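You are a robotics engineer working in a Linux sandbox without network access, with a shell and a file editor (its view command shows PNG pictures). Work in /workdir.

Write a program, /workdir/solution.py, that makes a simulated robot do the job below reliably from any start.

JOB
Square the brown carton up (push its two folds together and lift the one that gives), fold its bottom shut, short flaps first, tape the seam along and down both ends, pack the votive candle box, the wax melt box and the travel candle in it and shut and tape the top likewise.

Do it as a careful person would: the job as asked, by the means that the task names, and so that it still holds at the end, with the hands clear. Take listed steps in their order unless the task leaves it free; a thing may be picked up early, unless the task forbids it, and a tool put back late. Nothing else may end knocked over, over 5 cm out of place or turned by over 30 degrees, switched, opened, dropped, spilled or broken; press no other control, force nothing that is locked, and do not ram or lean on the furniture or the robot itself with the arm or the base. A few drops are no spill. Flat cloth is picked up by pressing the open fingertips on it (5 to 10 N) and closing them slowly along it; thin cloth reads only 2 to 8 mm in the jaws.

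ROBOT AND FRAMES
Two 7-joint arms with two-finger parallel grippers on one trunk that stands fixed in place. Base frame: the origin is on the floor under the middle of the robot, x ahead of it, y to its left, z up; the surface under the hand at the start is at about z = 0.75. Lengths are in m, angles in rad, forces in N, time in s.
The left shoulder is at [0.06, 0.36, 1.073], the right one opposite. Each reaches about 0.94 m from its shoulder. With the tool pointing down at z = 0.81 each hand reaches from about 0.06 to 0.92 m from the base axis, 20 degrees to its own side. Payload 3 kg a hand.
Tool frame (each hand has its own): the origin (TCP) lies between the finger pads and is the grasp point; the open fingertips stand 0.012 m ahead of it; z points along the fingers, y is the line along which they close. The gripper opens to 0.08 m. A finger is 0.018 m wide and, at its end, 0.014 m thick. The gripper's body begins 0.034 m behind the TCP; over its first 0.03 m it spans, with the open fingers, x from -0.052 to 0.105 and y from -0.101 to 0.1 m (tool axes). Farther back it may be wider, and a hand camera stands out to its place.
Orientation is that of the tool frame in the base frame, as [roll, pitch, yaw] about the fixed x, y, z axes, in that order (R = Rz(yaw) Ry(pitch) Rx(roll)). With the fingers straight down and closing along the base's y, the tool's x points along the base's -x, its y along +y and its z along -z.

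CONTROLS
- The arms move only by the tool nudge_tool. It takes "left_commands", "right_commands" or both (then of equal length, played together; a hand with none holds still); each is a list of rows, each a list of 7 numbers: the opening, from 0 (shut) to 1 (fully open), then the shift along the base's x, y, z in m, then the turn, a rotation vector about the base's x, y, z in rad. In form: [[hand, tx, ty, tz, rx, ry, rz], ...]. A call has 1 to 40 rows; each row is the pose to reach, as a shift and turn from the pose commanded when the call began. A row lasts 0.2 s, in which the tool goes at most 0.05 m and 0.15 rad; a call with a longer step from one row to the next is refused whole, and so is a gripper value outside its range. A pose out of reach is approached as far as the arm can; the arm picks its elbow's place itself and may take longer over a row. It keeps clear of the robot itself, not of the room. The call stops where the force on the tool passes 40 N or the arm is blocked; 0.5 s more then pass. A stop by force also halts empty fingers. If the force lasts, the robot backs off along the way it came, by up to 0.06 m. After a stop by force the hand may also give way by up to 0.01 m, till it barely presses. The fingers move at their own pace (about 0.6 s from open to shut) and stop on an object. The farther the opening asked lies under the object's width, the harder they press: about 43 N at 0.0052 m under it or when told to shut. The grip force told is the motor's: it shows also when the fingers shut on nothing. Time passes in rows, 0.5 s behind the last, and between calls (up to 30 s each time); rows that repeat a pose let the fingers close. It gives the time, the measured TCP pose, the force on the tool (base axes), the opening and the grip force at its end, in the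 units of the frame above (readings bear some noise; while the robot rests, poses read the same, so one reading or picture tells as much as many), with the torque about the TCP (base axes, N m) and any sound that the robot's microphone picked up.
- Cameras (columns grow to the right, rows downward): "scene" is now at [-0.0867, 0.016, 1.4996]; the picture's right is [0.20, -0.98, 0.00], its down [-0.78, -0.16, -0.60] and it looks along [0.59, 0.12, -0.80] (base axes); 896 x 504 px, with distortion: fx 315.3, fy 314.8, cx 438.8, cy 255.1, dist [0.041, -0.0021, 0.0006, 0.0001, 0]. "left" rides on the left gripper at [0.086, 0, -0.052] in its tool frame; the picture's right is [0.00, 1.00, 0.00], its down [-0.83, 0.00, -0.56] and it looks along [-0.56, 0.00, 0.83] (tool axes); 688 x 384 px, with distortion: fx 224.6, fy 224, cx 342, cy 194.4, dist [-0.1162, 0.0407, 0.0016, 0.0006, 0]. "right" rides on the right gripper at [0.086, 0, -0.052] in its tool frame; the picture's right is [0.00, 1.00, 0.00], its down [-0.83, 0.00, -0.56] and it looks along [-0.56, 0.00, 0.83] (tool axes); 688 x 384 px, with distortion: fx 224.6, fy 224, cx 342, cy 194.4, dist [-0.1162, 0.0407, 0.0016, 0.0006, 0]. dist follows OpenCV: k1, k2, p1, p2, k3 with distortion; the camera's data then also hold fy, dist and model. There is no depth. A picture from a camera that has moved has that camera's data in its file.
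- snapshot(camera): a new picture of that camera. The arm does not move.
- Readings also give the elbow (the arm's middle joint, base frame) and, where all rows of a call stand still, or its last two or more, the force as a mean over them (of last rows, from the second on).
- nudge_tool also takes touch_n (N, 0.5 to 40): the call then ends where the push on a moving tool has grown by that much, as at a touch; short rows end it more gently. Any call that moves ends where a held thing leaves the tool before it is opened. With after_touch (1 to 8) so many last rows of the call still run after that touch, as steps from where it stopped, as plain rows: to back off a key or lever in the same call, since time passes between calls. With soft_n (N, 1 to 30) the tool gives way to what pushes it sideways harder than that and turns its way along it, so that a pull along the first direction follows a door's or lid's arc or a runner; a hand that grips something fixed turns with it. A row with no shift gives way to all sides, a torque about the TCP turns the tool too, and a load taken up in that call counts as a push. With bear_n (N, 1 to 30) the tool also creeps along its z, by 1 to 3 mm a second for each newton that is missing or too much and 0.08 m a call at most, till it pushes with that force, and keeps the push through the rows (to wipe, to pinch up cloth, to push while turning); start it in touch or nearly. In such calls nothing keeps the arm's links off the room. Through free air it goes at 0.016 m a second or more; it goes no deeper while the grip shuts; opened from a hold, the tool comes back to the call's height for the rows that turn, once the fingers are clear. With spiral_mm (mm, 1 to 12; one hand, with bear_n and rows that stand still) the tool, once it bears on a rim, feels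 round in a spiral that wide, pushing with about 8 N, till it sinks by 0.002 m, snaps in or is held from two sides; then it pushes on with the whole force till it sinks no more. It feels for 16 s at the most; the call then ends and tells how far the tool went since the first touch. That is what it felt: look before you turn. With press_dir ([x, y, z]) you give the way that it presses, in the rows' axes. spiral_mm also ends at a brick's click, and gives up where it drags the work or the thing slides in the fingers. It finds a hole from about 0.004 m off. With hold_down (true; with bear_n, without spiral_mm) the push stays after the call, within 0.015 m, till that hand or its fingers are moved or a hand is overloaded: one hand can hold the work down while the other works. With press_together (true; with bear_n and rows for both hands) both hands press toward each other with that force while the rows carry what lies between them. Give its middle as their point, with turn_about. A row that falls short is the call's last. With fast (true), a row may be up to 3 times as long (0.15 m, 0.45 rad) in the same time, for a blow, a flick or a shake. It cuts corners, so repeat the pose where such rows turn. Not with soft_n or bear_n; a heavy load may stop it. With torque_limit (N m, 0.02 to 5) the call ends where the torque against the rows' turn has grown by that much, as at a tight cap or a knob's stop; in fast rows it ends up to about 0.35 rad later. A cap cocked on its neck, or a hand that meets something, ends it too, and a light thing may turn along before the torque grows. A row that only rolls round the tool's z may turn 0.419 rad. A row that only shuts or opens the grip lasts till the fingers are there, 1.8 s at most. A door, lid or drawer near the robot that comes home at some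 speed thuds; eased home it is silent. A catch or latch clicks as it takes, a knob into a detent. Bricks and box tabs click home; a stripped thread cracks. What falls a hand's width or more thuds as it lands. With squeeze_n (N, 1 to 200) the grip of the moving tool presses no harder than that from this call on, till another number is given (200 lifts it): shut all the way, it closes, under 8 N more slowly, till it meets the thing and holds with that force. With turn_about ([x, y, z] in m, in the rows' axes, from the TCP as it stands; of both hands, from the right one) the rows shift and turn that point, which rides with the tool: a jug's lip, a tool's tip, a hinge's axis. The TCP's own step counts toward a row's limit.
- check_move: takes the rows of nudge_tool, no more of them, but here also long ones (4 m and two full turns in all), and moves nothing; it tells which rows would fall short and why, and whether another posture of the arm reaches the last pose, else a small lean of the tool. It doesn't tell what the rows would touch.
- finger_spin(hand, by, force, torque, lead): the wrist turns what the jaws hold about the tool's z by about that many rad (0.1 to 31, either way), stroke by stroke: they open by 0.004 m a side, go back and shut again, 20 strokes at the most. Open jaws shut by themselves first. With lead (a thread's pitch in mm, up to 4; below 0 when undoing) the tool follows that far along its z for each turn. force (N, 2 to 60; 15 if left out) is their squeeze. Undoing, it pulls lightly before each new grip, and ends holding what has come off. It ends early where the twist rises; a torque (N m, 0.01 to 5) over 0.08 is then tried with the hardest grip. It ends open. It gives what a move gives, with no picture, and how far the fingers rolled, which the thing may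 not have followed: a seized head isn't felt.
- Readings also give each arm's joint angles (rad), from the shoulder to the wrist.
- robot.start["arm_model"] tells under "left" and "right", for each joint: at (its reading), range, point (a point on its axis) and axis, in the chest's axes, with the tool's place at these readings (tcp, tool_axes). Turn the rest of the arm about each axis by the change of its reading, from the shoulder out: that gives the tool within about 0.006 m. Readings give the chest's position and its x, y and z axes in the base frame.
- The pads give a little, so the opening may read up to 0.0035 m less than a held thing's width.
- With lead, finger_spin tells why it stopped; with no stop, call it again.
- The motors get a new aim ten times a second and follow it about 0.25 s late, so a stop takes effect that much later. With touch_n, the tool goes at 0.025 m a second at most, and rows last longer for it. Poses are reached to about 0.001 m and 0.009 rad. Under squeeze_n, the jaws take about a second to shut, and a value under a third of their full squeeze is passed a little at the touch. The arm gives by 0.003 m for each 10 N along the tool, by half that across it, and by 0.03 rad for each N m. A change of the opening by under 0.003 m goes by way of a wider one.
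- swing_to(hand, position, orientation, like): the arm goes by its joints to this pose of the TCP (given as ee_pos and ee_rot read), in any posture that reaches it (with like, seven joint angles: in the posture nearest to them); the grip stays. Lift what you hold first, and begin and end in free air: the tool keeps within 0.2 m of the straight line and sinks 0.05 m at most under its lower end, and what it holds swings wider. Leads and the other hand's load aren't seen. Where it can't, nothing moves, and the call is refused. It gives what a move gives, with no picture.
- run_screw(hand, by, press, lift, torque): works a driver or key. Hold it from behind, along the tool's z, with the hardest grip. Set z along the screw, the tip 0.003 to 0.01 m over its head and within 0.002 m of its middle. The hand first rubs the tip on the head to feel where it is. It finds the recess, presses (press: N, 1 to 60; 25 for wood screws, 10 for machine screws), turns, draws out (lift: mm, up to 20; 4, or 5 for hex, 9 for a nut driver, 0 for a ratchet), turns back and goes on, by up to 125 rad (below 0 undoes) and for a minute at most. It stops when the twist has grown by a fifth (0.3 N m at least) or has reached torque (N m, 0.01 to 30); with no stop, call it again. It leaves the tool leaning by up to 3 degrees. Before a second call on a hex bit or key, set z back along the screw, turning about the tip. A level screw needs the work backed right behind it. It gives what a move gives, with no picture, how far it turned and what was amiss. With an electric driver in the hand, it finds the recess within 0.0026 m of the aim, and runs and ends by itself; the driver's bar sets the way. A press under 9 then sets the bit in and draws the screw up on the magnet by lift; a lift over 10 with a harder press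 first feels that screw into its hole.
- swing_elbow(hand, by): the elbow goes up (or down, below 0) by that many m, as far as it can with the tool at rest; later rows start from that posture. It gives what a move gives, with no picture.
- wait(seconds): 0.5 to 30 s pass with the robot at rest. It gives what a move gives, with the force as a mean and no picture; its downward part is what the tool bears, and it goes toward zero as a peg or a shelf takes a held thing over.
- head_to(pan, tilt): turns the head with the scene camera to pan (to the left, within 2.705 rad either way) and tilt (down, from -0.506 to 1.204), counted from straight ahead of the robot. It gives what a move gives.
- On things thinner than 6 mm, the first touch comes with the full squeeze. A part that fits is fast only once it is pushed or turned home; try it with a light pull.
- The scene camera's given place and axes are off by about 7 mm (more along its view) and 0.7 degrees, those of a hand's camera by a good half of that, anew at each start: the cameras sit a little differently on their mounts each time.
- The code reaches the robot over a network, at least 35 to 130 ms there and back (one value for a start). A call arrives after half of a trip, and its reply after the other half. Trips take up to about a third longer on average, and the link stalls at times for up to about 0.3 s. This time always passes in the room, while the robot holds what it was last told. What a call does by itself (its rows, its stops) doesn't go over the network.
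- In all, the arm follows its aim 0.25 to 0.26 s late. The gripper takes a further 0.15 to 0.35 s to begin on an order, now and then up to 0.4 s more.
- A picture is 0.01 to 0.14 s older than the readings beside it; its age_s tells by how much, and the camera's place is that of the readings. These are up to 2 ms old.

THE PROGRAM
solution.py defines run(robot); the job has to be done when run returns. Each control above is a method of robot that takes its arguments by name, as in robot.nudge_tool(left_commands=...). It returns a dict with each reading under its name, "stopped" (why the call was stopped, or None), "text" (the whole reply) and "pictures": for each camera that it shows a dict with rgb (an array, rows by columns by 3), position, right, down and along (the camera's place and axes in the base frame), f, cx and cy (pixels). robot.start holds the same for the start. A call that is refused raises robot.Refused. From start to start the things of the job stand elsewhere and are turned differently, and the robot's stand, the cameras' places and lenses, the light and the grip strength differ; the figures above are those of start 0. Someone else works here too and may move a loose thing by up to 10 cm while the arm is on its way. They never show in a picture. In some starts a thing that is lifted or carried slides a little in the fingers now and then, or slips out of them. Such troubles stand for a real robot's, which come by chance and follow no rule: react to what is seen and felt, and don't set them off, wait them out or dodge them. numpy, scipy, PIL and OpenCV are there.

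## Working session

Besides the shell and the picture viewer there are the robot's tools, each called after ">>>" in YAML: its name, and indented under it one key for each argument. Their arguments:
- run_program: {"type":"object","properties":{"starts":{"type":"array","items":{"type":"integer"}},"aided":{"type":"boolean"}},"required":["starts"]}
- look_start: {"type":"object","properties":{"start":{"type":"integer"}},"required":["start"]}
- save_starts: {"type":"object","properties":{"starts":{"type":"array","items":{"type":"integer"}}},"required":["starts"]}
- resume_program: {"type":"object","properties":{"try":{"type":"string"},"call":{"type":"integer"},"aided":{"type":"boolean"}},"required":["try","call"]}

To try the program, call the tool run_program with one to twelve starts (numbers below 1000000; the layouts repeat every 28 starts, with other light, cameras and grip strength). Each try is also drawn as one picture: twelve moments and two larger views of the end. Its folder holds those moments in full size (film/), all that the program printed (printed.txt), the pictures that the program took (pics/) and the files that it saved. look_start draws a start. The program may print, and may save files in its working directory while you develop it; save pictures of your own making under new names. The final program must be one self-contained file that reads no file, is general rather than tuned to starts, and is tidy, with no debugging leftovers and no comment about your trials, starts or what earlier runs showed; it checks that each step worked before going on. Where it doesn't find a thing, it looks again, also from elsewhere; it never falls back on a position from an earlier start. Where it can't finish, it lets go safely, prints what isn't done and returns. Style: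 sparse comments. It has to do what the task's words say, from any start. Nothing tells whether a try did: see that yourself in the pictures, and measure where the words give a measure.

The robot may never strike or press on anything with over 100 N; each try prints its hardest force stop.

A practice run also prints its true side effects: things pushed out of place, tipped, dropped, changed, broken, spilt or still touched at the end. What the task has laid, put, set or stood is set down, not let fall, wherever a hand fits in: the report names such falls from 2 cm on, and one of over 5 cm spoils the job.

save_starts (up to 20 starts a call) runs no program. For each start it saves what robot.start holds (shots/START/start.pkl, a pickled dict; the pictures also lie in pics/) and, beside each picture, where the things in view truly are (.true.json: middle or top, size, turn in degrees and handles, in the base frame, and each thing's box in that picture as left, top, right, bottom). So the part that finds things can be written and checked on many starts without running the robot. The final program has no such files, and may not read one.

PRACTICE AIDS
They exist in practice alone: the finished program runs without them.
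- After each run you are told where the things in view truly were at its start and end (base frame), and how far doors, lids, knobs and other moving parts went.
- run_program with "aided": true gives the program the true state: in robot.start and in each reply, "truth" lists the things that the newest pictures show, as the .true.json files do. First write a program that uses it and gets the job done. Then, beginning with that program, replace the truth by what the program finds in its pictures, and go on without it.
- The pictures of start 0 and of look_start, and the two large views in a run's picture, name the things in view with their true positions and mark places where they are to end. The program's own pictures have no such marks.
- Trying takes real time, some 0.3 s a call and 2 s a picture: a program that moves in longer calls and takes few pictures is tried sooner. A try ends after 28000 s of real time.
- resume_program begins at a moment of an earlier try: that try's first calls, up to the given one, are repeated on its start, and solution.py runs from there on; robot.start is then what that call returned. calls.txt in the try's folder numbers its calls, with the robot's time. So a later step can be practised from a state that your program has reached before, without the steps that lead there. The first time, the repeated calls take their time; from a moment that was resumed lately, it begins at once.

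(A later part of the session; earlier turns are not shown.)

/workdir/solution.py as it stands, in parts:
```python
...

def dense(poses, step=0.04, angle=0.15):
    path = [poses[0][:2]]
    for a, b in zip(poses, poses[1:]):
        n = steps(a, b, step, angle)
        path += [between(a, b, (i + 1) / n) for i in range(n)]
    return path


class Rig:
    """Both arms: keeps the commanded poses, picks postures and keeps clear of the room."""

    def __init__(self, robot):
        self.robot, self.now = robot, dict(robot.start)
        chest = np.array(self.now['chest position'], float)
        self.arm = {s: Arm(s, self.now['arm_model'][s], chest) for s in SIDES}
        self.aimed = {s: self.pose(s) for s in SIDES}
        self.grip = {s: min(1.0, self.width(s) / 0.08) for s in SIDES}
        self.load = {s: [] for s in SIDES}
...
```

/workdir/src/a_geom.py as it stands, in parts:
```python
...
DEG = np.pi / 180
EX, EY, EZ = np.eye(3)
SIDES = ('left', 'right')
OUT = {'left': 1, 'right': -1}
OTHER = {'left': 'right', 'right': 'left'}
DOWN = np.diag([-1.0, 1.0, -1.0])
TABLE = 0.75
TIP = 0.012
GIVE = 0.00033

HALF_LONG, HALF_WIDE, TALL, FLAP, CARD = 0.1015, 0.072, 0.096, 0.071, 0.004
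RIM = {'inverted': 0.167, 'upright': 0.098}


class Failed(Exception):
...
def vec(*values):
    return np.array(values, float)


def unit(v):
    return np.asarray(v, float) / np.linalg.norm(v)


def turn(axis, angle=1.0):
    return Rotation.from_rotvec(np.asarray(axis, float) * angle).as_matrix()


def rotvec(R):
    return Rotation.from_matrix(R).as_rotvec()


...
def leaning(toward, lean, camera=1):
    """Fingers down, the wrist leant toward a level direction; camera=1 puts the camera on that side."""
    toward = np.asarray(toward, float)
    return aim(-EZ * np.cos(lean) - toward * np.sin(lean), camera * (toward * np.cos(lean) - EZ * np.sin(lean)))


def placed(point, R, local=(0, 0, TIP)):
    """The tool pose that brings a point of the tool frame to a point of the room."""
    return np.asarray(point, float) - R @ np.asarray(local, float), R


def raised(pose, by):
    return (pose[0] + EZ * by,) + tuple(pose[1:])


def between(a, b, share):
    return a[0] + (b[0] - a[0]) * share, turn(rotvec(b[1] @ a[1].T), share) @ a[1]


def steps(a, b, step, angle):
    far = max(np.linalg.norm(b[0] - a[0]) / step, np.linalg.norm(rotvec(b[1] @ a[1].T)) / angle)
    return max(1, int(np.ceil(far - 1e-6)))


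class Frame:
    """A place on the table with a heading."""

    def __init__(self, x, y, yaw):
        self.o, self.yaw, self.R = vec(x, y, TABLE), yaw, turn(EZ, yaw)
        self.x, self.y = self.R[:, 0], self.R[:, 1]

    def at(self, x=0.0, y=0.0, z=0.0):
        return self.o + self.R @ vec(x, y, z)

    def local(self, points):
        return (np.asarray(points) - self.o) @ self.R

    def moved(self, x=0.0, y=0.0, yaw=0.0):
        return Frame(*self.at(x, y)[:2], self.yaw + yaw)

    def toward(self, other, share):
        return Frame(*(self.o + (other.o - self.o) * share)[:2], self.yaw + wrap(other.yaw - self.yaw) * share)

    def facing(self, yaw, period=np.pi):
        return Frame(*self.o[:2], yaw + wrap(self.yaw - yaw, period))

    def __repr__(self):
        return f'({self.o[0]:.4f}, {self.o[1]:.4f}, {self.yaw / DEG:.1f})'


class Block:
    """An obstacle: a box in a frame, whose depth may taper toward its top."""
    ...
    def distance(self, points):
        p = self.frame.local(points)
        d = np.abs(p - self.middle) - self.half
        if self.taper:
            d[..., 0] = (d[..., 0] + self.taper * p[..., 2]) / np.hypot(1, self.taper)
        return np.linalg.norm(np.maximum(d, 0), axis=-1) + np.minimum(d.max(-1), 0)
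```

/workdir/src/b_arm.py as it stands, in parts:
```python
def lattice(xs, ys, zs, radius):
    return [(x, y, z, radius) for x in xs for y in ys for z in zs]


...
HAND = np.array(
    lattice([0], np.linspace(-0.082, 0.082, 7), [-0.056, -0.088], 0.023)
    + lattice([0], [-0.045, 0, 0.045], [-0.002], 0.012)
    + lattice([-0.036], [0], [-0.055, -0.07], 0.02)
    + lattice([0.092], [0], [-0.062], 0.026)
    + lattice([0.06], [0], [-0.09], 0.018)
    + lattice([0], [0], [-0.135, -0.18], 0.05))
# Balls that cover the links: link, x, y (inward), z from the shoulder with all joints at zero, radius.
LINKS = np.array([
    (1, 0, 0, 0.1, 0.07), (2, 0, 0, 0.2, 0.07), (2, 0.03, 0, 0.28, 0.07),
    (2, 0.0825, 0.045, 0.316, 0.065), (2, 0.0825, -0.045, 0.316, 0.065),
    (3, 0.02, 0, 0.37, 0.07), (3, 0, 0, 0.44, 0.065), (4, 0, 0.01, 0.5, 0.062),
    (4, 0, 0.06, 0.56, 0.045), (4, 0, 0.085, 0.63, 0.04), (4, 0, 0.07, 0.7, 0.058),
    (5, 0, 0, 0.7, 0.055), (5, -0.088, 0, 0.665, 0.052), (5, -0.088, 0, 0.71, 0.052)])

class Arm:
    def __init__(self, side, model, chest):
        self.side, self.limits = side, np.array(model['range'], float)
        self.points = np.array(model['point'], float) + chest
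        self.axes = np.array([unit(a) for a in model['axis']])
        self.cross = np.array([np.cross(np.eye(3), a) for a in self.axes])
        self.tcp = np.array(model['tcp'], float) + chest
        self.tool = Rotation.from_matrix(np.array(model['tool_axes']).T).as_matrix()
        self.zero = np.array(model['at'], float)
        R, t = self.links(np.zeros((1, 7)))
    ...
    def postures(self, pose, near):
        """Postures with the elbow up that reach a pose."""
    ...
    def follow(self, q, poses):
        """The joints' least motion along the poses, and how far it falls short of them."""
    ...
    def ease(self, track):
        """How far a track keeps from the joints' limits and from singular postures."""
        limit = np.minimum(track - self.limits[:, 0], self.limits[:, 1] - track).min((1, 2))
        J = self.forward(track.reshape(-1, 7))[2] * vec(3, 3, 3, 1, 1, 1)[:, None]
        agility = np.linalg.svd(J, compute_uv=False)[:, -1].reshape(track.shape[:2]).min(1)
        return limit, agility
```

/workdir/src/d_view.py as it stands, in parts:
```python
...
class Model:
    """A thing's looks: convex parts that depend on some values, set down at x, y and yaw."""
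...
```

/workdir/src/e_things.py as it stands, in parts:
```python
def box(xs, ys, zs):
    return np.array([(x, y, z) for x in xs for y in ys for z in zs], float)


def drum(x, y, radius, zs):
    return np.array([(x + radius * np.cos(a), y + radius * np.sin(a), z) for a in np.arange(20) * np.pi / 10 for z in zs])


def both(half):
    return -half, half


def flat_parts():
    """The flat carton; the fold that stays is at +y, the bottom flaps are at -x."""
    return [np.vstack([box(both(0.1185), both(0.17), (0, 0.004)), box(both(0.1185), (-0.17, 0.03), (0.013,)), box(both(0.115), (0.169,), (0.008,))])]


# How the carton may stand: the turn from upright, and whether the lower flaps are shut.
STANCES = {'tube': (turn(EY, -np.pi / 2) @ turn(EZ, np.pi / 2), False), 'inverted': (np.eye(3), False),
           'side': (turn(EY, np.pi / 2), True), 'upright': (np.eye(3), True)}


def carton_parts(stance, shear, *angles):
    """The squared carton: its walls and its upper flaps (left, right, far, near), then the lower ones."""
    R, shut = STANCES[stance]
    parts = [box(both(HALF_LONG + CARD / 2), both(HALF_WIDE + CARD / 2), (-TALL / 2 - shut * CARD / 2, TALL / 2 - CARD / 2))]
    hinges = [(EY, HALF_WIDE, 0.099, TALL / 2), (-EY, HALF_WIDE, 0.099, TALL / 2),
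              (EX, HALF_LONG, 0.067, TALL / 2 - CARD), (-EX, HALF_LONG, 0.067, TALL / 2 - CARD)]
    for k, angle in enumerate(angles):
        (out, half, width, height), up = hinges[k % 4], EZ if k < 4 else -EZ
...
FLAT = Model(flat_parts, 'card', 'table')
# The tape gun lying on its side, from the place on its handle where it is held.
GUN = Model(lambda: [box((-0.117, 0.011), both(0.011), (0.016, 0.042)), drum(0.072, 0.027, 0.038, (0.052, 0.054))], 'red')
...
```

```bash
cd /workdir && df -h . | tail -1 && python3 - <<'E'
p='/workdir/src/e_things.py'; s=open(p).read()
a=s.index('def flat_parts'); b=s.index('# How the carton may stand')
s=s[:a]+'''def flat_parts():
    """The flat carton's walls and flaps; the fold that stays is at +y, the bottom flaps are at -x."""
    def panel(half, *ends):
        return np.vstack([box(both(half), (y,), (z - CARD / 2, z + CARD / 2)) for y, z in ends])
    return [part for long, short, end in ((0.048, 0.048, FOLD), (0.1183, 0.1145, FOLD - 0.003)) for part in (
        panel(long, (end, 0.002), (-0.03, 0.002)), panel(short, (-0.03, 0.002), (-end, 0.002)),
        panel(short, (end, 0.006), (0.03, 0.0105)), panel(long, (0.03, 0.0105), (-end, 0.0105)))]


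def gun_parts():
    """The red handle and hub of the tape gun lying on its side, from the place where it is held."""
    section = [(y * (0.0065 + 0.0045 * np.cos(a)), GUN_MIDDLE + z * (0.0103 + 0.0045 * np.sin(a)))
               for y in (-1, 1) for z in (-1, 1) for a in (0, np.pi / 4, np.pi / 2)]
    return [np.array([(x, y, z) for x in (-0.1155, 0.0117) for y, z in section]), drum(0.0716, 0.0266, 0.0383, (0.053,))]


'''+s[b:]
a=s.index('# The tape gun lying on its side, from'); b=s.index('GOODS =')
s=s[:a]+"GUN = Model(gun_parts, 'red')\n"+s[b:]
open(p,'w').write(s)
p='/workdir/src/a_geom.py'; s=open(p).read()
s=s.replace("HALF_LONG, HALF_WIDE, TALL, FLAP, CARD = 0.1015, 0.072, 0.096, 0.071, 0.004\n","HALF_LONG, HALF_WIDE, TALL, FLAP, CARD, FOLD = 0.1015, 0.072, 0.096, 0.0705, 0.004, 0.17\n")
s=s.replace("RIM = {'inverted': 0.167, 'upright': 0.098}","RIM = {'inverted': 0.167, 'upright': 0.098}\nGUN_MIDDLE, ROLLER = 0.029, 0.0125")
open(p,'w').write(s)
p='/workdir/src/b_arm.py'; s=open(p).read()
s=s.replace("""    + lattice([0], [-0.045, 0, 0.045], [-0.002], 0.012)
""","")
s=s.replace("# Balls that cover the links","""GUN_BALLS = np.array(
    [(-0.072 + 0.028 * np.cos(a), 0.027 + 0.028 * np.sin(a), 0, 0.029) for a in np.arange(8) * np.pi / 4]
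    + lattice([0.1, 0.06], [0], [0], 0.018) + lattice([-0.172, -0.145], [-0.025], [-0.014, 0.014], 0.016))
# Balls that cover the links""")
s=s.replace('''class Arm:
''','''def finger_balls(opening):
    half = opening * 0.04
    return np.array(lattice([-0.002, 0.002], both(half + 0.007), [0.005, -0.004], 0.007) + lattice([0], both(half + 0.012), [-0.021], 0.012))


def hand_balls(poses, *extra):
    """The balls of a hand along a path, in the room."""
    balls = np.vstack([HAND, *extra])
    return np.vstack([np.column_stack([p + balls[:, :3] @ R.T, balls[:, 3]]) for p, R in dense(poses)])


def clearance(balls, blocks):
    return min([1.0] + [(block.distance(balls[:, :3]) - balls[:, 3]).min() for block in blocks])


class Arm:
''')
open(p,'w').write(s)
E
cat > src/c_rig.py <<'E'


class Rig:
    """Both arms: keeps the commanded poses, picks postures and keeps clear of the room."""

    def __init__(self, robot):
        self.robot, self.now = robot, dict(robot.start)
        chest = np.array(self.now['chest position'], float)
        self.arm = {s: Arm(s, self.now['arm_model'][s], chest) for s in SIDES}
        self.aimed = {s: self.pose(s) for s in SIDES}
        self.grip = {s: min(1.0, self.width(s) / 0.08) for s in SIDES}
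        self.load = {s: [] for s in SIDES}
        self.room, self.heard = {}, ''

    def pose(self, side):
        return np.array(self.now[side + '_ee_pos']), Rotation.from_euler('xyz', self.now[side + '_ee_rot']).as_matrix()

    def force(self, side):
        return np.array(self.now[side + '_contact_force'])

    def width(self, side):
        return self.now[side + '_grip_width']

    def joints(self, side):
        return np.array(self.now[side + '_joint angles'])

    def shifted(self, side, by):
        return self.aimed[side][0] + by, self.aimed[side][1]

    def read(self, reply):
        self.now.update(reply)
        self.heard += ' '.join(line for line in reply['text'].split('\n') if line.startswith('heard'))

    def wait(self, seconds=0.5):
        self.read(self.robot.wait(seconds=seconds))

    def move(self, paths, step=0.045, angle=0.14, **options):
        """Plays waypoints (position, rotation[, opening]) of one or both hands together; tells if it was stopped."""
        last, grip, rows = dict(self.aimed), dict(self.grip), {s: [] for s in paths}
        for k in range(max(map(len, paths.values()))):
            goal = {s: path[min(k, len(path) - 1)] for s, path in paths.items()}
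            n = max(steps(last[s], goal[s], step, angle) for s in paths)
            for s in paths:
                grip[s] = goal[s][2] if len(goal[s]) > 2 else grip[s]
                rows[s] += [(*between(last[s], goal[s], (i + 1) / n), grip[s]) for i in range(n)]
                last[s] = goal[s][:2]
        audit(self, rows)  # DEV
        for first in range(0, len(next(iter(rows.values()))), 40):
            part = {s: rows[s][first:first + 40] for s in paths}
            commands = {s + '_commands': [[float(g), *map(float, p - self.aimed[s][0]), *map(float, rotvec(R @ self.aimed[s][1].T))]
                                          for p, R, g in part[s]] for s in paths}
            self.read(self.robot.nudge_tool(**commands, **options))
            stopped = bool(self.now['stopped']) or 'out of reach' in self.now['text']
            for s in paths:
                self.aimed[s], self.grip[s] = part[s][-1][:2], part[s][-1][2]
                stopped |= steps(self.pose(s), self.aimed[s], 0.025, 0.15) > 1
            trace(self, paths, stopped, options)  # DEV
            if stopped:
                self.aimed.update({s: self.pose(s) for s in paths})
                return True
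        return False

    def go(self, paths, **options):
        if self.move(paths, **options):
            raise Failed('a move was stopped')

    def set_grip(self, side, opening):
        self.move({side: [(*self.aimed[side], opening)]})

    def bear(self, ways, force, most, give=GIVE, rest=0.0):
        """Moves hands on, each its way, till they press with a force; tells how far each went."""
        gone = dict.fromkeys(ways, 0.0)
        for _ in range(14):
            missing = {s: force + (self.force(s) - rest) @ way for s, way in ways.items()}
            if max(missing.values()) < 0.2 * force:
                return gone
            if max(gone.values()) >= most:
                break
            by = {s: np.clip(missing[s] * give * (1.5 if missing[s] > 0.8 * force else 1), 0, 0.004) for s in ways}
            self.go({s: [self.shifted(s, ways[s] * by[s])] for s in ways})
            gone = {s: gone[s] + by[s] for s in ways}
        raise Failed('a hand met nothing to press on')

    def body(self, side, q, opening=None):
        return self.arm[side].body(q, [finger_balls(self.grip[side] if opening is None else opening), *self.load[side]])

    def gaps(self, side, track, ignore=(), opening=None):
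        """The least clearance of the links and of the hand, for each track."""
        at, radius = self.body(side, track, opening)
        gap, links, hand = np.full(at.shape[:-1], 1.0), len(LINKS), len(LINKS) + len(HAND)
        gap[..., :hand] = at[..., :hand, 2] - TABLE
        for name, blocks in self.room.items():
            for block in blocks * (name not in ignore):
                gap = np.minimum(gap, block.distance(at))
        gap = (gap - radius).min(1)
        return gap[:, :links].min(1), gap[:, links:].min(1)

    def rate(self, side, q, poses, ignore=(), opening=None, slack=(0, 0)):
        """Rates start postures for a path: 1 is ample, under 0 impossible."""
        track, short = self.arm[side].follow(q, dense(poses))
        limit, agility = self.arm[side].ease(track)
        links, hand = self.gaps(side, track, ignore, opening)
        marks = np.array([(limit - 0.06) / 0.25, (agility - 0.05) / 0.15, (links + slack[0]) / 0.04,
                          0.3 + (hand + slack[1]) / 0.015, 2 - short / 0.001])
        self.marks = marks  # DEV
        return np.minimum(marks, 1).min(0) + 0.03 * np.minimum(marks[:3], 3).sum(0), track

    def best(self, side, poses, ignore=(), opening=None):
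        q = self.arm[side].postures(poses[0], self.joints(side))
        if not len(q):
            return np.array([-9.0]), None
        marks, track = self.rate(side, q, poses, ignore, opening)
        order = np.argsort(-marks + 0.02 * np.abs(q - self.joints(side)).sum(1))
        self.marks = self.marks[:, order]  # DEV
        return marks[order], track[order]

    def choose(self, options, ignore=(), opening=None, enough=0.9):
        """The first option (side, poses, ...) that is ample, else the best, with its mark."""
        best = -9.0, None
        for option in options:
            mark = self.best(option[0], option[1], ignore, opening)[0][0]
            if mark > best[0] + 0.05:
                best = mark, option
            if mark > enough:
                break
        return best

    def apart(self, side, track, other_track):
        (a, ra), (b, rb) = self.body(side, track), self.body(OTHER[side], other_track)
        return (np.linalg.norm(a[..., :, None, :] - b[..., None, :, :], axis=-1) - ra[:, None] - rb).min()

    def reach(self, side, poses, opening=None, ignore=('carton',)):
        """Brings a hand to the first of the poses, in a posture from which it can follow the rest."""
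        opening = self.grip[side] if opening is None else opening
        marks, tracks = self.best(side, poses, ignore, opening)
        note_mark(self, side, marks)  # DEV
        if marks[0] < 0:
            raise Failed(f'the {side} hand cannot reach its place')
        here, goal, now = self.aimed[side], poses[0][:2], self.joints(side)[None]
        other = self.joints(OTHER[side])[None]
        slack = np.maximum(0, 0.012 - np.minimum(np.ravel(self.gaps(side, now[None])), np.ravel(self.gaps(side, tracks[:1, :1]))))
        least = min(0.02, self.apart(side, now, other) - 0.003, self.apart(side, tracks[0, :1], other) - 0.003)
        for route in self.routes(here, goal):
            mark, track = self.rate(side, now, [here] + route, slack=slack)
            if mark[0] > 0 and self.marks_clear(side, track, slack) and self.apart(side, track[0], other) > least:
                if self.rate(side, track[:, -1], poses, ignore, opening)[0][0] > min(0.85, marks[0] - 0.15):
                    return self.go({side: [(*w, opening) for w in route]})
        for mark, track in zip(marks[:8], tracks):
            for up, down in ((0, 0), (0.1, 0), (0, 0.1), (0.1, 0.1), (0.2, 0.1), (0.2, 0.2)):
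                rise, rising = self.rate(side, now, [here, raised(here, up)], slack=slack)
                fall, falling = self.rate(side, track[:1], [goal, raised(goal, down)], slack=slack)
                swing = np.linspace(rising[0, -1], falling[0, -1], 24)
                gap = min(*np.ravel(self.gaps(side, swing[None])), self.apart(side, swing, other))
                if min(mark - marks[0] + 0.25, mark) < 0 or (up and rise[0] < 0) or fall[0] < 0 or gap < 0.015:
                    continue
                if up or opening != self.grip[side]:
                    self.go({side: [(*raised(here, up), opening)]})
                    here, now = self.aimed[side], self.joints(side)[None]
                if self.swing(side, raised(goal, down), swing[-1]):
                    return self.go({side: [goal]})
        raise Failed(f'there is no clear way for the {side} arm')

    def marks_clear(self, side, track, slack):
        return (np.ravel(self.gaps(side, track)) + slack).min() > 0.008

    @staticmethod
    def routes(here, goal):
        yield [goal]
        top = max(here[0][2], goal[0][2])
        for z in (top, top + 0.08, top + 0.16):
            yield [raised(here, z - here[0][2]), raised(goal, z - goal[0][2]), goal]

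    def swing(self, side, pose, like):
        try:
            self.read(self.robot.swing_to(hand=side, position=pose[0].tolist(), like=like.tolist(),
                                          orientation=Rotation.from_matrix(pose[1]).as_euler('xyz').tolist()))
        except self.robot.Refused as e:
            print('  swing refused', str(e)[:150])  # DEV
            return False
        self.aimed[side] = self.pose(side)
        note_swing(self, side, like)  # DEV
        if self.now['stopped']:
            raise Failed('a swing was stopped')
        return True
E
python3 - <<'E'
p='/workdir/src/a_geom.py'; s=open(p).read()
s=s.replace('''class Frame:''','''def dense(poses, step=0.04, angle=0.15):
    path = [poses[0][:2]]
    for a, b in zip(poses, poses[1:]):
        n = steps(a, b, step, angle)
        path += [between(a, b, (i + 1) / n) for i in range(n)]
    return path


def both(half):
    return -half, half


def arc(a, b, step=6):
    return np.linspace(a, b, int(abs(b - a) / step) + 2)


class Frame:''')
open(p,'w').write(s)
p='/workdir/src/e_things.py'; s=open(p).read()
s=s.replace('''def both(half):
    return -half, half


''','')
open(p,'w').write(s)
E
cat > src/f_moves.py <<'E'


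def look_pose(f, side, out=0.15, height=0.33):
    return f.at(-0.03, OUT[side] * out, height), leaning(OUT[side] * f.y, 10 * DEG)


class Squaring:
    """Poses at the two folds of the flat carton: the left hand backs one, the right hand lifts the other."""

    def __init__(self, f):
        self.f, self.gives, self.long, self.pushed = f, -FOLD - 0.002, 0.204, dict.fromkeys(SIDES, 0.0)

    def left(self, y, z):
        return self.f.at(0, y, z), leaning(self.f.y, 5 * DEG)

    def right(self, y, z):
        return placed(self.f.at(0, y, z), turn(self.f.x, 5 * DEG) @ self.f.R @ DOWN, (0, -0.04, TIP))

    def beside(self, side, gap):
        return self.left(FOLD + 0.012 + gap, 0.0138) if side == 'left' else self.right(-FOLD - 0.002 - gap, 0.0095)

    def opening(self, side, angle):
        a, push = angle * DEG, np.interp(angle, [15, 25, 45], [1, 0.7, 0.3]) * self.pushed[side]
        stays = self.gives + self.long + 0.14 * np.cos(min(a, np.pi / 4)) - 0.04 * min(angle, 45) / 45
        if side == 'left':
            off = max(0.009 + 0.004 * np.sin(a), 0.043 - 0.054 / np.tan(a) + 0.004 / np.sin(a))
            return self.left(stays + off - push, 0.0135 + 0.003 * min(1, angle / 20))
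        under = np.interp(angle, [2, 60, 78], [0.004, 0.006, 0.011])
        return self.right(stays - self.long - 0.14 * np.cos(a) - 0.004 * np.sin(a) + push, 0.008 + 0.14 * np.sin(a) - under)

    def path(self, side):
        angles = (2, 25, 45, 65, 85) + (110, 135) * (side == 'right')
        path = [raised(self.beside(side, 0.008), 0.1), self.beside(side, 0.008)] + [self.opening(side, a) for a in angles]
        return path + [raised(path[-1], 0.1)]

    def tube(self):
        return self.f.moved(0, self.gives + self.long / 2 + 0.14 * np.cos(np.pi / 4) - 0.04)


class Tipping:
    """Both hands clasp the carton and carry it through a quarter turn about the line between them."""

    KINDS = {  # half width, outline in x and z and the clasped point (from the walls' middle), the hands' pitch
        'tube': (0.1035, both(0.1185), both(0.074), (0, 0.025), (-32, 58)),
        'inverted': (0.074, both(0.1035), (-0.1185, 0.05), (0.02, 0.01), (55, -35)),
        'side': (0.074, (-0.05, 0.1185), both(0.1035), (0.022, 0.045), (62, -28))}

    def __init__(self, stance, start, end):
        self.start, self.end = start, end
        self.half, xs, zs, self.grab, self.pitch = self.KINDS[stance]
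        self.corners = box(xs, (0,), zs)

    def pose(self, side, share, gap=0.0, lift=0.0):
        f = self.start.toward(self.end, np.clip(2 * share - 0.5, 0, 1))
        angle, out = (self.pitch[1] - self.pitch[0]) * share * DEG, OUT[side] * f.y
        height = -(self.corners @ turn(EY, angle).T)[:, 2].min()
        point = f.at(*(turn(EY, angle) @ vec(self.grab[0], 0, self.grab[1]))) + EZ * (height + lift) + out * (self.half + gap)
        return placed(point, turn(f.y, self.pitch[0] * DEG + angle) @ leaning(out, 52 * DEG, -1), (0.009, 0, TIP))

    def carry(self, side, gap=0.0):
        return [self.pose(side, share, gap, 0.012) for share in np.linspace(0, 1, 11)]

    def path(self, side):
        return ([self.pose(side, 0, 0.035, 0.09), self.pose(side, 0, 0.012)] + self.carry(side)
                + [self.pose(side, 1), self.pose(side, 1, 0.012), self.pose(side, 1, 0.04, 0.09)])


class Flap:
    """One of the upper flaps; angles are in degrees, 0 upright and 90 shut."""

    def __init__(self, f, rim, out, across):
        """out points from the carton's middle to the hinge; across is the place along it, as x and y."""
        long = abs(out @ f.y) > 0.5
        self.out, self.hinge = out, f.at(*across, rim - CARD * (not long)) + out * (HALF_WIDE if long else HALF_LONG)

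    def along(self, angle):
        return EZ * np.cos(angle * DEG) - self.out * np.sin(angle * DEG)

    def edge(self, angle, force):
        """Where a fingertip is sent to press down on the free edge with a force."""
        return self.hinge + self.along(angle) * (FLAP + 0.001) + EZ * (CARD / 2 * abs(np.sin(angle * DEG)) - force * GIVE)

    def face(self, angle, R, gap=0.0, side=1, r=0.048):
        """The fingertips on the outer (1) or inner (-1) face; they roll from corner to corner, so that nothing slips."""
        normal = side * self.along(angle - 90)
        corner = -0.009 * np.sign(R[:, 0] @ normal)
        r -= corner * side * np.sign(R[:, 0] @ self.out)
        return placed(self.hinge + self.along(angle) * r + normal * (CARD / 2 + gap), R, (corner, 0, TIP))


class Folding:
    """Poses for shutting the upper flaps. Pressing on their edges keeps the force on the light carton downward."""

    def __init__(self, f, rim):
        self.f, self.rim = f, rim
        self.shorts = [Flap(f, rim, end * f.x, (0, 0.028)) for end in (1, -1)]
        self.longs = {'left': Flap(f, rim, f.y, (-0.06, 0)), 'right': Flap(f, rim, -f.y, (0.045, 0))}

    def short(self, k, angle, force=None):
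        force = np.interp(angle, [15, 40, 90], [9, 6, 4]) if force is None else force
        flap, beyond = self.shorts[k], 0.018 * np.tan(max(0, angle - 90) * DEG)
        return placed(flap.edge(angle, force) + flap.out * 0.004 + EZ * beyond, leaning(self.f.y, 0))

    def hold(self, lift=0.0):
        return placed(self.f.at(0, 0.04, self.rim - 0.005 + lift), leaning(self.f.y, 0))

    def right(self, angle, force=None):
        force = np.interp(angle, [15, 45, 90], [11, 7, 16]) if force is None else force
        return placed(self.longs['right'].edge(angle, force), leaning(-self.f.y, np.interp(angle, [0, 45], [22, 32]) * DEG))

    def right_face(self, angle, gap=0.0):
        return self.longs['right'].face(angle, leaning(-self.f.y, 35 * DEG), gap, r=0.05)

    def left(self, angle, force=None):
        force = np.interp(angle, [15, 45, 90], [12, 7, 9]) if force is None else force
        return placed(self.longs['left'].edge(angle, force), leaning(unit(self.f.y - self.f.x), 30 * DEG), (0.009, 0, TIP))

    def pin(self, lift=0.0):
        return placed(self.f.at(0.03, 0.06, self.rim + CARD / 2 + lift), leaning(self.f.y, 45 * DEG), (0.009, 0, TIP))

    def wing(self, side, angle, face, gap=0.0):
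        out = OUT[side] * self.f.y
        return Flap(self.f, self.rim, out, (0, 0)).face(angle, leaning(out, (35 if face > 0 else 20) * DEG), gap, face)

    def short_path(self):
        return [raised(self.short(0, 0), 0.03), self.short(0, 0), self.short(0, 100), raised(self.short(1, 0), 0.03),
                self.short(1, 0), self.short(1, 100), self.hold(0.1), self.hold()]

    def right_path(self):
        return [raised(self.right(0), 0.035), self.right(0), self.right(45), self.right_face(90)]

    def left_path(self):
        return [raised(self.left(0), 0.035), self.left(0), self.left(45), self.left(90), raised(self.left(90), 0.04)]


class Taping:
    """Poses of the hand for the gun's roller: up the far end, along the seam and down the near end."""

    TAIL, FAR, TOP, NEAR, CUT = 0.052, 100, 85, 36, 64
    END = HALF_LONG + CARD / 2 + ROLLER

    def __init__(self, f, rim, held=(np.zeros(3), np.eye(3))):
        self.f, self.top, self.held = f, rim + CARD / 2, held
        self.low = self.top - self.TAIL

    def pose(self, x, z, pitch, y=0.0):
        G = self.f.R @ turn(EY, pitch * DEG) @ turn(EX, np.pi / 2)
        return self.f.at(x, y, z) + G @ (vec(-0.1745, 0.031, 0) + self.held[0]), G @ self.held[1] @ DOWN

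    def cutting(self, x, pitch):
        """The gun tilted at the near end, so that its blade comes to the wall in the roller's stead."""
        blade = 0.024 * np.sin(pitch * DEG) - 0.0075 * np.cos(pitch * DEG)
        return self.pose(x - max(0, blade - ROLLER), self.low, pitch)

    def path(self):
        end, top = self.END, self.top + ROLLER
        return [self.pose(end + 0.015, top + 0.04, self.FAR), self.pose(end + 0.012, self.low, self.FAR), self.pose(end, top, self.FAR),
                self.pose(0, top, self.TOP), self.pose(-end, top, self.NEAR + 4), self.pose(-end, self.low, self.NEAR),
                self.cutting(-end, self.CUT), self.pose(-end - 0.025, top + 0.04, self.CUT)]


def work_paths(f):
    """The hands' paths (side, poses, opening, load) with the carton standing at a frame, the tightest first."""
    paths = []
    for rim in sorted(RIM.values()):
        folding = Folding(f, rim)
        paths += [('right', Taping(f, rim).path(), 0.28, [GUN_BALLS]), ('left', folding.left_path(), 0, []),
                  ('left', [folding.pin(0.04), folding.pin()], 0.9, []), ('left', folding.short_path(), 0, []),
                  ('right', folding.right_path(), 0.5, [])]
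    return [(side, Tipping(stance, f, f).path(side), 0.6, []) for side in SIDES for stance in Tipping.KINDS] + paths
E
cat > src/z_dev.py <<'E'


np.set_printoptions(precision=4, suppress=True, linewidth=170, legacy='1.25')
import json, pickle
def trace(rig, paths, stopped, options):
    extra = [l[:150] for l in rig.now['text'].split('\n') if l.split(':')[0].split('_')[0] not in ('t', 'left', 'right', 'chest position', 'chest axes', 'head pan, tilt', 'stops so far') and 'so far' not in l and 'joints allow' not in l and not l.startswith('stopped') and 'rip' not in l.replace('grip', '')]
    if extra: print('  TEXT', round(rig.now['t']), extra)
    if stopped and not ('touch_n' in options and 'changed' in str(rig.now['stopped'])):
        print('  STOP', round(rig.now['t'], 1), str(rig.now['stopped'])[:110], [(s, rig.pose(s)[0] - rig.aimed[s][0]) for s in paths])
def note_mark(rig, side, marks):
    if marks[0] < 0.5: print(f'  LOW {rig.now["t"]:.0f} {side} {marks[0]:.2f}', rig.marks[:, 0].round(2) if marks[0] > -9 else '')
def note_swing(rig, side, like):
    d = np.abs(rig.joints(side) - like).max()
    if d > 0.2 or rig.now['stopped']: print('  SWING', side, d.round(2), rig.now['stopped'] or '')
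    trace(rig, {}, False, {})
def T(rig): return {t['name']: t for t in rig.now.get('truth', [])}
def state(rig, tag=''):
    o = []
    for n, t in T(rig).items():
        if 'flap' in n: w = n.split(); o.append(f"{w[3][0].upper()}{w[2][0] if w[2] != 'back' else 'k'}{t['now']:.0f}")
        elif 'wall' in n and ('left' in n or 'right' in n): o.append(f"sq{t['now']:.0f}")
    F = lambda v: ','.join(f'{x:.0f}' for x in v + 0.0).replace('-0', '0')
    o = [x for x in o if not (x[0] in 'TB' and abs(float(x[2:])) < 3)]
    if sum(x[0] == 'B' and abs(float(x[2:]) - 90) < 2 for x in o) >= 3: o = [x for x in o if not (x[0] == 'B' and abs(float(x[2:]) - 90) < 2)] + ['B=']
    print(round(rig.now['t']), tag, 'L', F(rig.force('left')), 'R', F(rig.force('right')), ' '.join(sorted(set(o))))
def audit(rig, rows):
    tr = {}
    for s in SIDES:
        if s not in rows: tr[s] = rig.joints(s)[None]; continue
        t, short = rig.arm[s].follow(rig.joints(s)[None], [r[:2] for r in rows[s]]); tr[s] = t[0]
        lim, ag = rig.arm[s].ease(t)
        bad = [f'{n} {min(g[0][0], g[1][0]):.3f}' for n in rig.room for g in [rig.gaps(s, t, [k for k in rig.room if k != n])] if n != 'carton' and min(g[0][0], g[1][0]) < -0.001]
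        if lim[0] < 0.05 or ag[0] < 0.05 or bad: print(f'  AUDIT {rig.now["t"]:.0f} {s} limit {lim[0]:.2f} agility {ag[0]:.2f}', bad)
    gap = rig.apart('left', tr['left'], tr['right'])
    if gap < 0.0: print(f'  AUDIT {rig.now["t"]:.0f} apart {gap:.3f}')
E
cat > off.py <<'E'
import pickle, glob, json, sys, time
src = ''.join(open(f).read() for f in sorted(glob.glob('/workdir/src/[a-y]_*.py'))) + open('/workdir/src/z_dev.py').read()
exec(src)
class Fake:
    def __init__(s, n):
        s.start = pickle.load(open(f'/workdir/shots/{n}/start.pkl', 'rb'))
def fake(n): return Rig(Fake(n))
E
cat > t1.py <<'E'
from off import *
rig=fake(9); f=Frame(0,0,0)
for st in Tipping.KINDS:
    b=hand_balls(Tipping(st,f,f).path('left'),finger_balls(0.6)); z=b[:,2]-b[:,3]-TABLE
    print(st,'lowest',z.min().round(3),[(h,(b[z<h,1]+b[z<h,3]).max().round(3),b[z<h,0].min().round(2),b[z<h,0].max().round(2)) for h in (0.042,0.06) if (z<h).any()])
for side in SIDES:
    b=hand_balls(Squaring(f).path(side),finger_balls(1)); z=b[:,2]-b[:,3]-TABLE
    print(side,[(h,(np.abs(b[z<h,1])+b[z<h,3]).max().round(3),b[z<h,0].min().round(2),b[z<h,0].max().round(2)) for h in (0.042,0.06)])
rig.room['wall']=[Block(f,(-1,2),(0.58,1.2),(-1,2)),Block(f,(-1,2),(0.53,1.2),(0.21,0.26))]
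for x,y,a in [(0.36,0.1,0),(0.4,0.1,0),(0.45,0.1,0),(0.55,0.1,0),(0.62,0.1,0),(0.45,0.17,0),(0.6,-0.27,0),(0.6,-0.27,-20),(0.6,-0.27,-45),(0.55,-0.33,-20)]:
    t=time.time(); o=[]
    for side,p,op,load in work_paths(Frame(x,y,a*DEG)):
        rig.load[side]=load; m=rig.best(side,p,(),op)[0][0]; o.append(f'{m:.1f}'+('LAKHS'[rig.marks[:,0].argmin()] if m<0.6 else ' ')); rig.load[side]=[]
    print(x,y,a,*o,f'{time.time()-t:.1f}s')
E
python3 t1.py
```

```text
/dev/vda        252G  1.9G   80G   3% /
tube lowest 0.044 [(0.06, 0.223, 0.1, 0.11)]
inverted lowest 0.058 [(0.06, 0.168, 0.1, 0.1)]
side lowest 0.041 [(0.042, 0.168, -0.13, -0.13), (0.06, 0.193, -0.14, -0.05)]
left [(0.042, 0.313, -0.05, 0.05), (0.06, 0.313, -0.08, 0.08)]
right [(0.042, 0.207, -0.0, 0.0), (0.06, 0.251, -0.0, 0.04)]
0.36 0.1 0 -4.2K -0.6L -0.8L 1.0  0.5L 0.4L -0.3L -11.7S 0.9  0.6L 1.2  -0.1L -0.4L 0.9  0.8  1.2  4.9s
0.4 0.1 0 0.2L 0.0L -0.2L 1.2  1.0  0.8  0.8  -11.6S 1.2  0.9  1.2  0.5L -0.1L 1.2  1.1  1.2  4.0s
0.45 0.1 0 0.8  0.7  0.4L 1.2  1.2  1.1  1.1  0.4L 1.2  1.2  1.2  1.0  0.5L 1.2  1.2  1.2  3.7s
0.55 0.1 0 1.0  1.2  1.2  1.2  1.2  0.7  1.2  1.2  1.3  1.2  1.2  1.2  1.2  1.3  1.2  1.2  3.2s
0.62 0.1 0 0.9  1.1  1.1  0.7  0.7  0.1L 0.3A 1.2  1.3  1.2  1.2  0.5A 1.2  1.3  1.2  1.2  3.1s
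0.45 0.17 0 -0.7K 0.2K 0.0K 1.2  1.1  0.8  1.0  0.1L 1.2  0.8  1.2  0.7  0.2L 1.2  1.1  1.2  3.6s
0.6 -0.27 0 -0.1L -0.4L -0.5L 1.2  1.2  1.2  1.2  1.2  1.2  -9.0A 1.3  1.1  1.2  1.2  -9.0A 1.3  3.3s
0.6 -0.27 -20 -72.0S -9.0S -9.0S 1.2  1.2  1.2  0.1L 1.2  1.1  -9.0A 1.2  -0.0L 1.2  1.2  -9.0A 1.3  3.2s
0.6 -0.27 -45 -212.0S -9.0S -9.0S 1.1  0.8  0.7  0.6L 1.2  -9.0A -9.0A 1.2  0.2L 1.2  -9.0A -9.0A 1.2  3.3s
0.55 -0.33 -20 -60.9S -9.0S -9.0S 1.2  1.2  1.2  -0.5L 1.2  1.1  -9.0A 1.2  -0.6L 1.2  1.2  -9.0A 1.2  3.1s
```

```bash
cd /workdir; ls; wc -l src/*.py exp/*.py; cat src/a_geom.py
```

```text
__pycache__
col.py
crop.py
dims.py
exp
kin.py
last.sh
lay.py
lib0.py
lib1.py
mk.sh
off.py
ovl.py
pics
run.tmp
runs
sheet.py
shots
solution.py
src
start0
t1.py
tv.py
unfold.py
v
vis.py
  130 src/a_geom.py
  114 src/b_arm.py
  184 src/c_rig.py
  188 src/d_view.py
  117 src/e_things.py
  170 src/f_moves.py
   35 src/z_dev.py
    8 exp/e1.py
    9 exp/e10.py
    5 exp/e11.py
   19 exp/e2.py
   20 exp/e3.py
   13 exp/e4.py
    7 exp/e5.py
   16 exp/e6.py
   20 exp/e7.py
   20 exp/e8.py
   18 exp/e9.py
  133 exp/ops.py
  102 exp/ops2.py
 1328 total
import cv2
import numpy as np
from scipy import ndimage, optimize
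from scipy.spatial.transform import Rotation

DEG = np.pi / 180
EX, EY, EZ = np.eye(3)
SIDES = ('left', 'right')
OUT = {'left': 1, 'right': -1}
OTHER = {'left': 'right', 'right': 'left'}
DOWN = np.diag([-1.0, 1.0, -1.0])
TABLE = 0.75
TIP = 0.012
GIVE = 0.00033

HALF_LONG, HALF_WIDE, TALL, FLAP, CARD, FOLD = 0.1015, 0.072, 0.096, 0.0705, 0.004, 0.17
RIM = {'inverted': 0.167, 'upright': 0.098}
GUN_MIDDLE, ROLLER = 0.029, 0.0125


class Failed(Exception):
    pass


def vec(*values):
    return np.array(values, float)


def unit(v):
    return np.asarray(v, float) / np.linalg.norm(v)


def turn(axis, angle=1.0):
    return Rotation.from_rotvec(np.asarray(axis, float) * angle).as_matrix()


def rotvec(R):
    return Rotation.from_matrix(R).as_rotvec()


def wrap(angle, period=2 * np.pi):
    return (angle + period / 2) % period - period / 2


def aim(z, x):
    z = unit(z)
    x = unit(np.asarray(x, float) - z * (z @ np.asarray(x, float)))
    return np.column_stack([x, np.cross(z, x), z])


def leaning(toward, lean, camera=1):
    """Fingers down, the wrist leant toward a level direction; camera=1 puts the camera on that side."""
    toward = np.asarray(toward, float)
    return aim(-EZ * np.cos(lean) - toward * np.sin(lean), camera * (toward * np.cos(lean) - EZ * np.sin(lean)))


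def placed(point, R, local=(0, 0, TIP)):
    """The tool pose that brings a point of the tool frame to a point of the room."""
    return np.asarray(point, float) - R @ np.asarray(local, float), R


def raised(pose, by):
    return (pose[0] + EZ * by,) + tuple(pose[1:])


def between(a, b, share):
    return a[0] + (b[0] - a[0]) * share, turn(rotvec(b[1] @ a[1].T), share) @ a[1]


def steps(a, b, step, angle):
    far = max(np.linalg.norm(b[0] - a[0]) / step, np.linalg.norm(rotvec(b[1] @ a[1].T)) / angle)
    return max(1, int(np.ceil(far - 1e-6)))


def dense(poses, step=0.04, angle=0.15):
    path = [poses[0][:2]]
    for a, b in zip(poses, poses[1:]):
        n = steps(a, b, step, angle)
        path += [between(a, b, (i + 1) / n) for i in range(n)]
    return path


def both(half):
    return -half, half


def arc(a, b, step=6):
    return np.linspace(a, b, int(abs(b - a) / step) + 2)


class Frame:
    """A place on the table with a heading."""

    def __init__(self, x, y, yaw):
        self.o, self.yaw, self.R = vec(x, y, TABLE), yaw, turn(EZ, yaw)
        self.x, self.y = self.R[:, 0], self.R[:, 1]

    def at(self, x=0.0, y=0.0, z=0.0):
        return self.o + self.R @ vec(x, y, z)

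    def local(self, points):
        return (np.asarray(points) - self.o) @ self.R

    def moved(self, x=0.0, y=0.0, yaw=0.0):
        return Frame(*self.at(x, y)[:2], self.yaw + yaw)

    def toward(self, other, share):
        return Frame(*(self.o + (other.o - self.o) * share)[:2], self.yaw + wrap(other.yaw - self.yaw) * share)

    def facing(self, yaw, period=np.pi):
        return Frame(*self.o[:2], yaw + wrap(self.yaw - yaw, period))

    def __repr__(self):
        return f'({self.o[0]:.4f}, {self.o[1]:.4f}, {self.yaw / DEG:.1f})'


class Block:
    """An obstacle: a box in a frame, whose depth may taper toward its top."""

    def __init__(self, frame, x, y, z, taper=0.0):
        self.frame, self.taper = frame, taper
        low, high = np.array([x, y, z], float).T
        self.middle, self.half = (low + high) / 2, (high - low) / 2

    def distance(self, points):
        p = self.frame.local(points)
        d = np.abs(p - self.middle) - self.half
        if self.taper:
            d[..., 0] = (d[..., 0] + self.taper * p[..., 2]) / np.hypot(1, self.taper)
        return np.linalg.norm(np.maximum(d, 0), axis=-1) + np.minimum(d.max(-1), 0)
```

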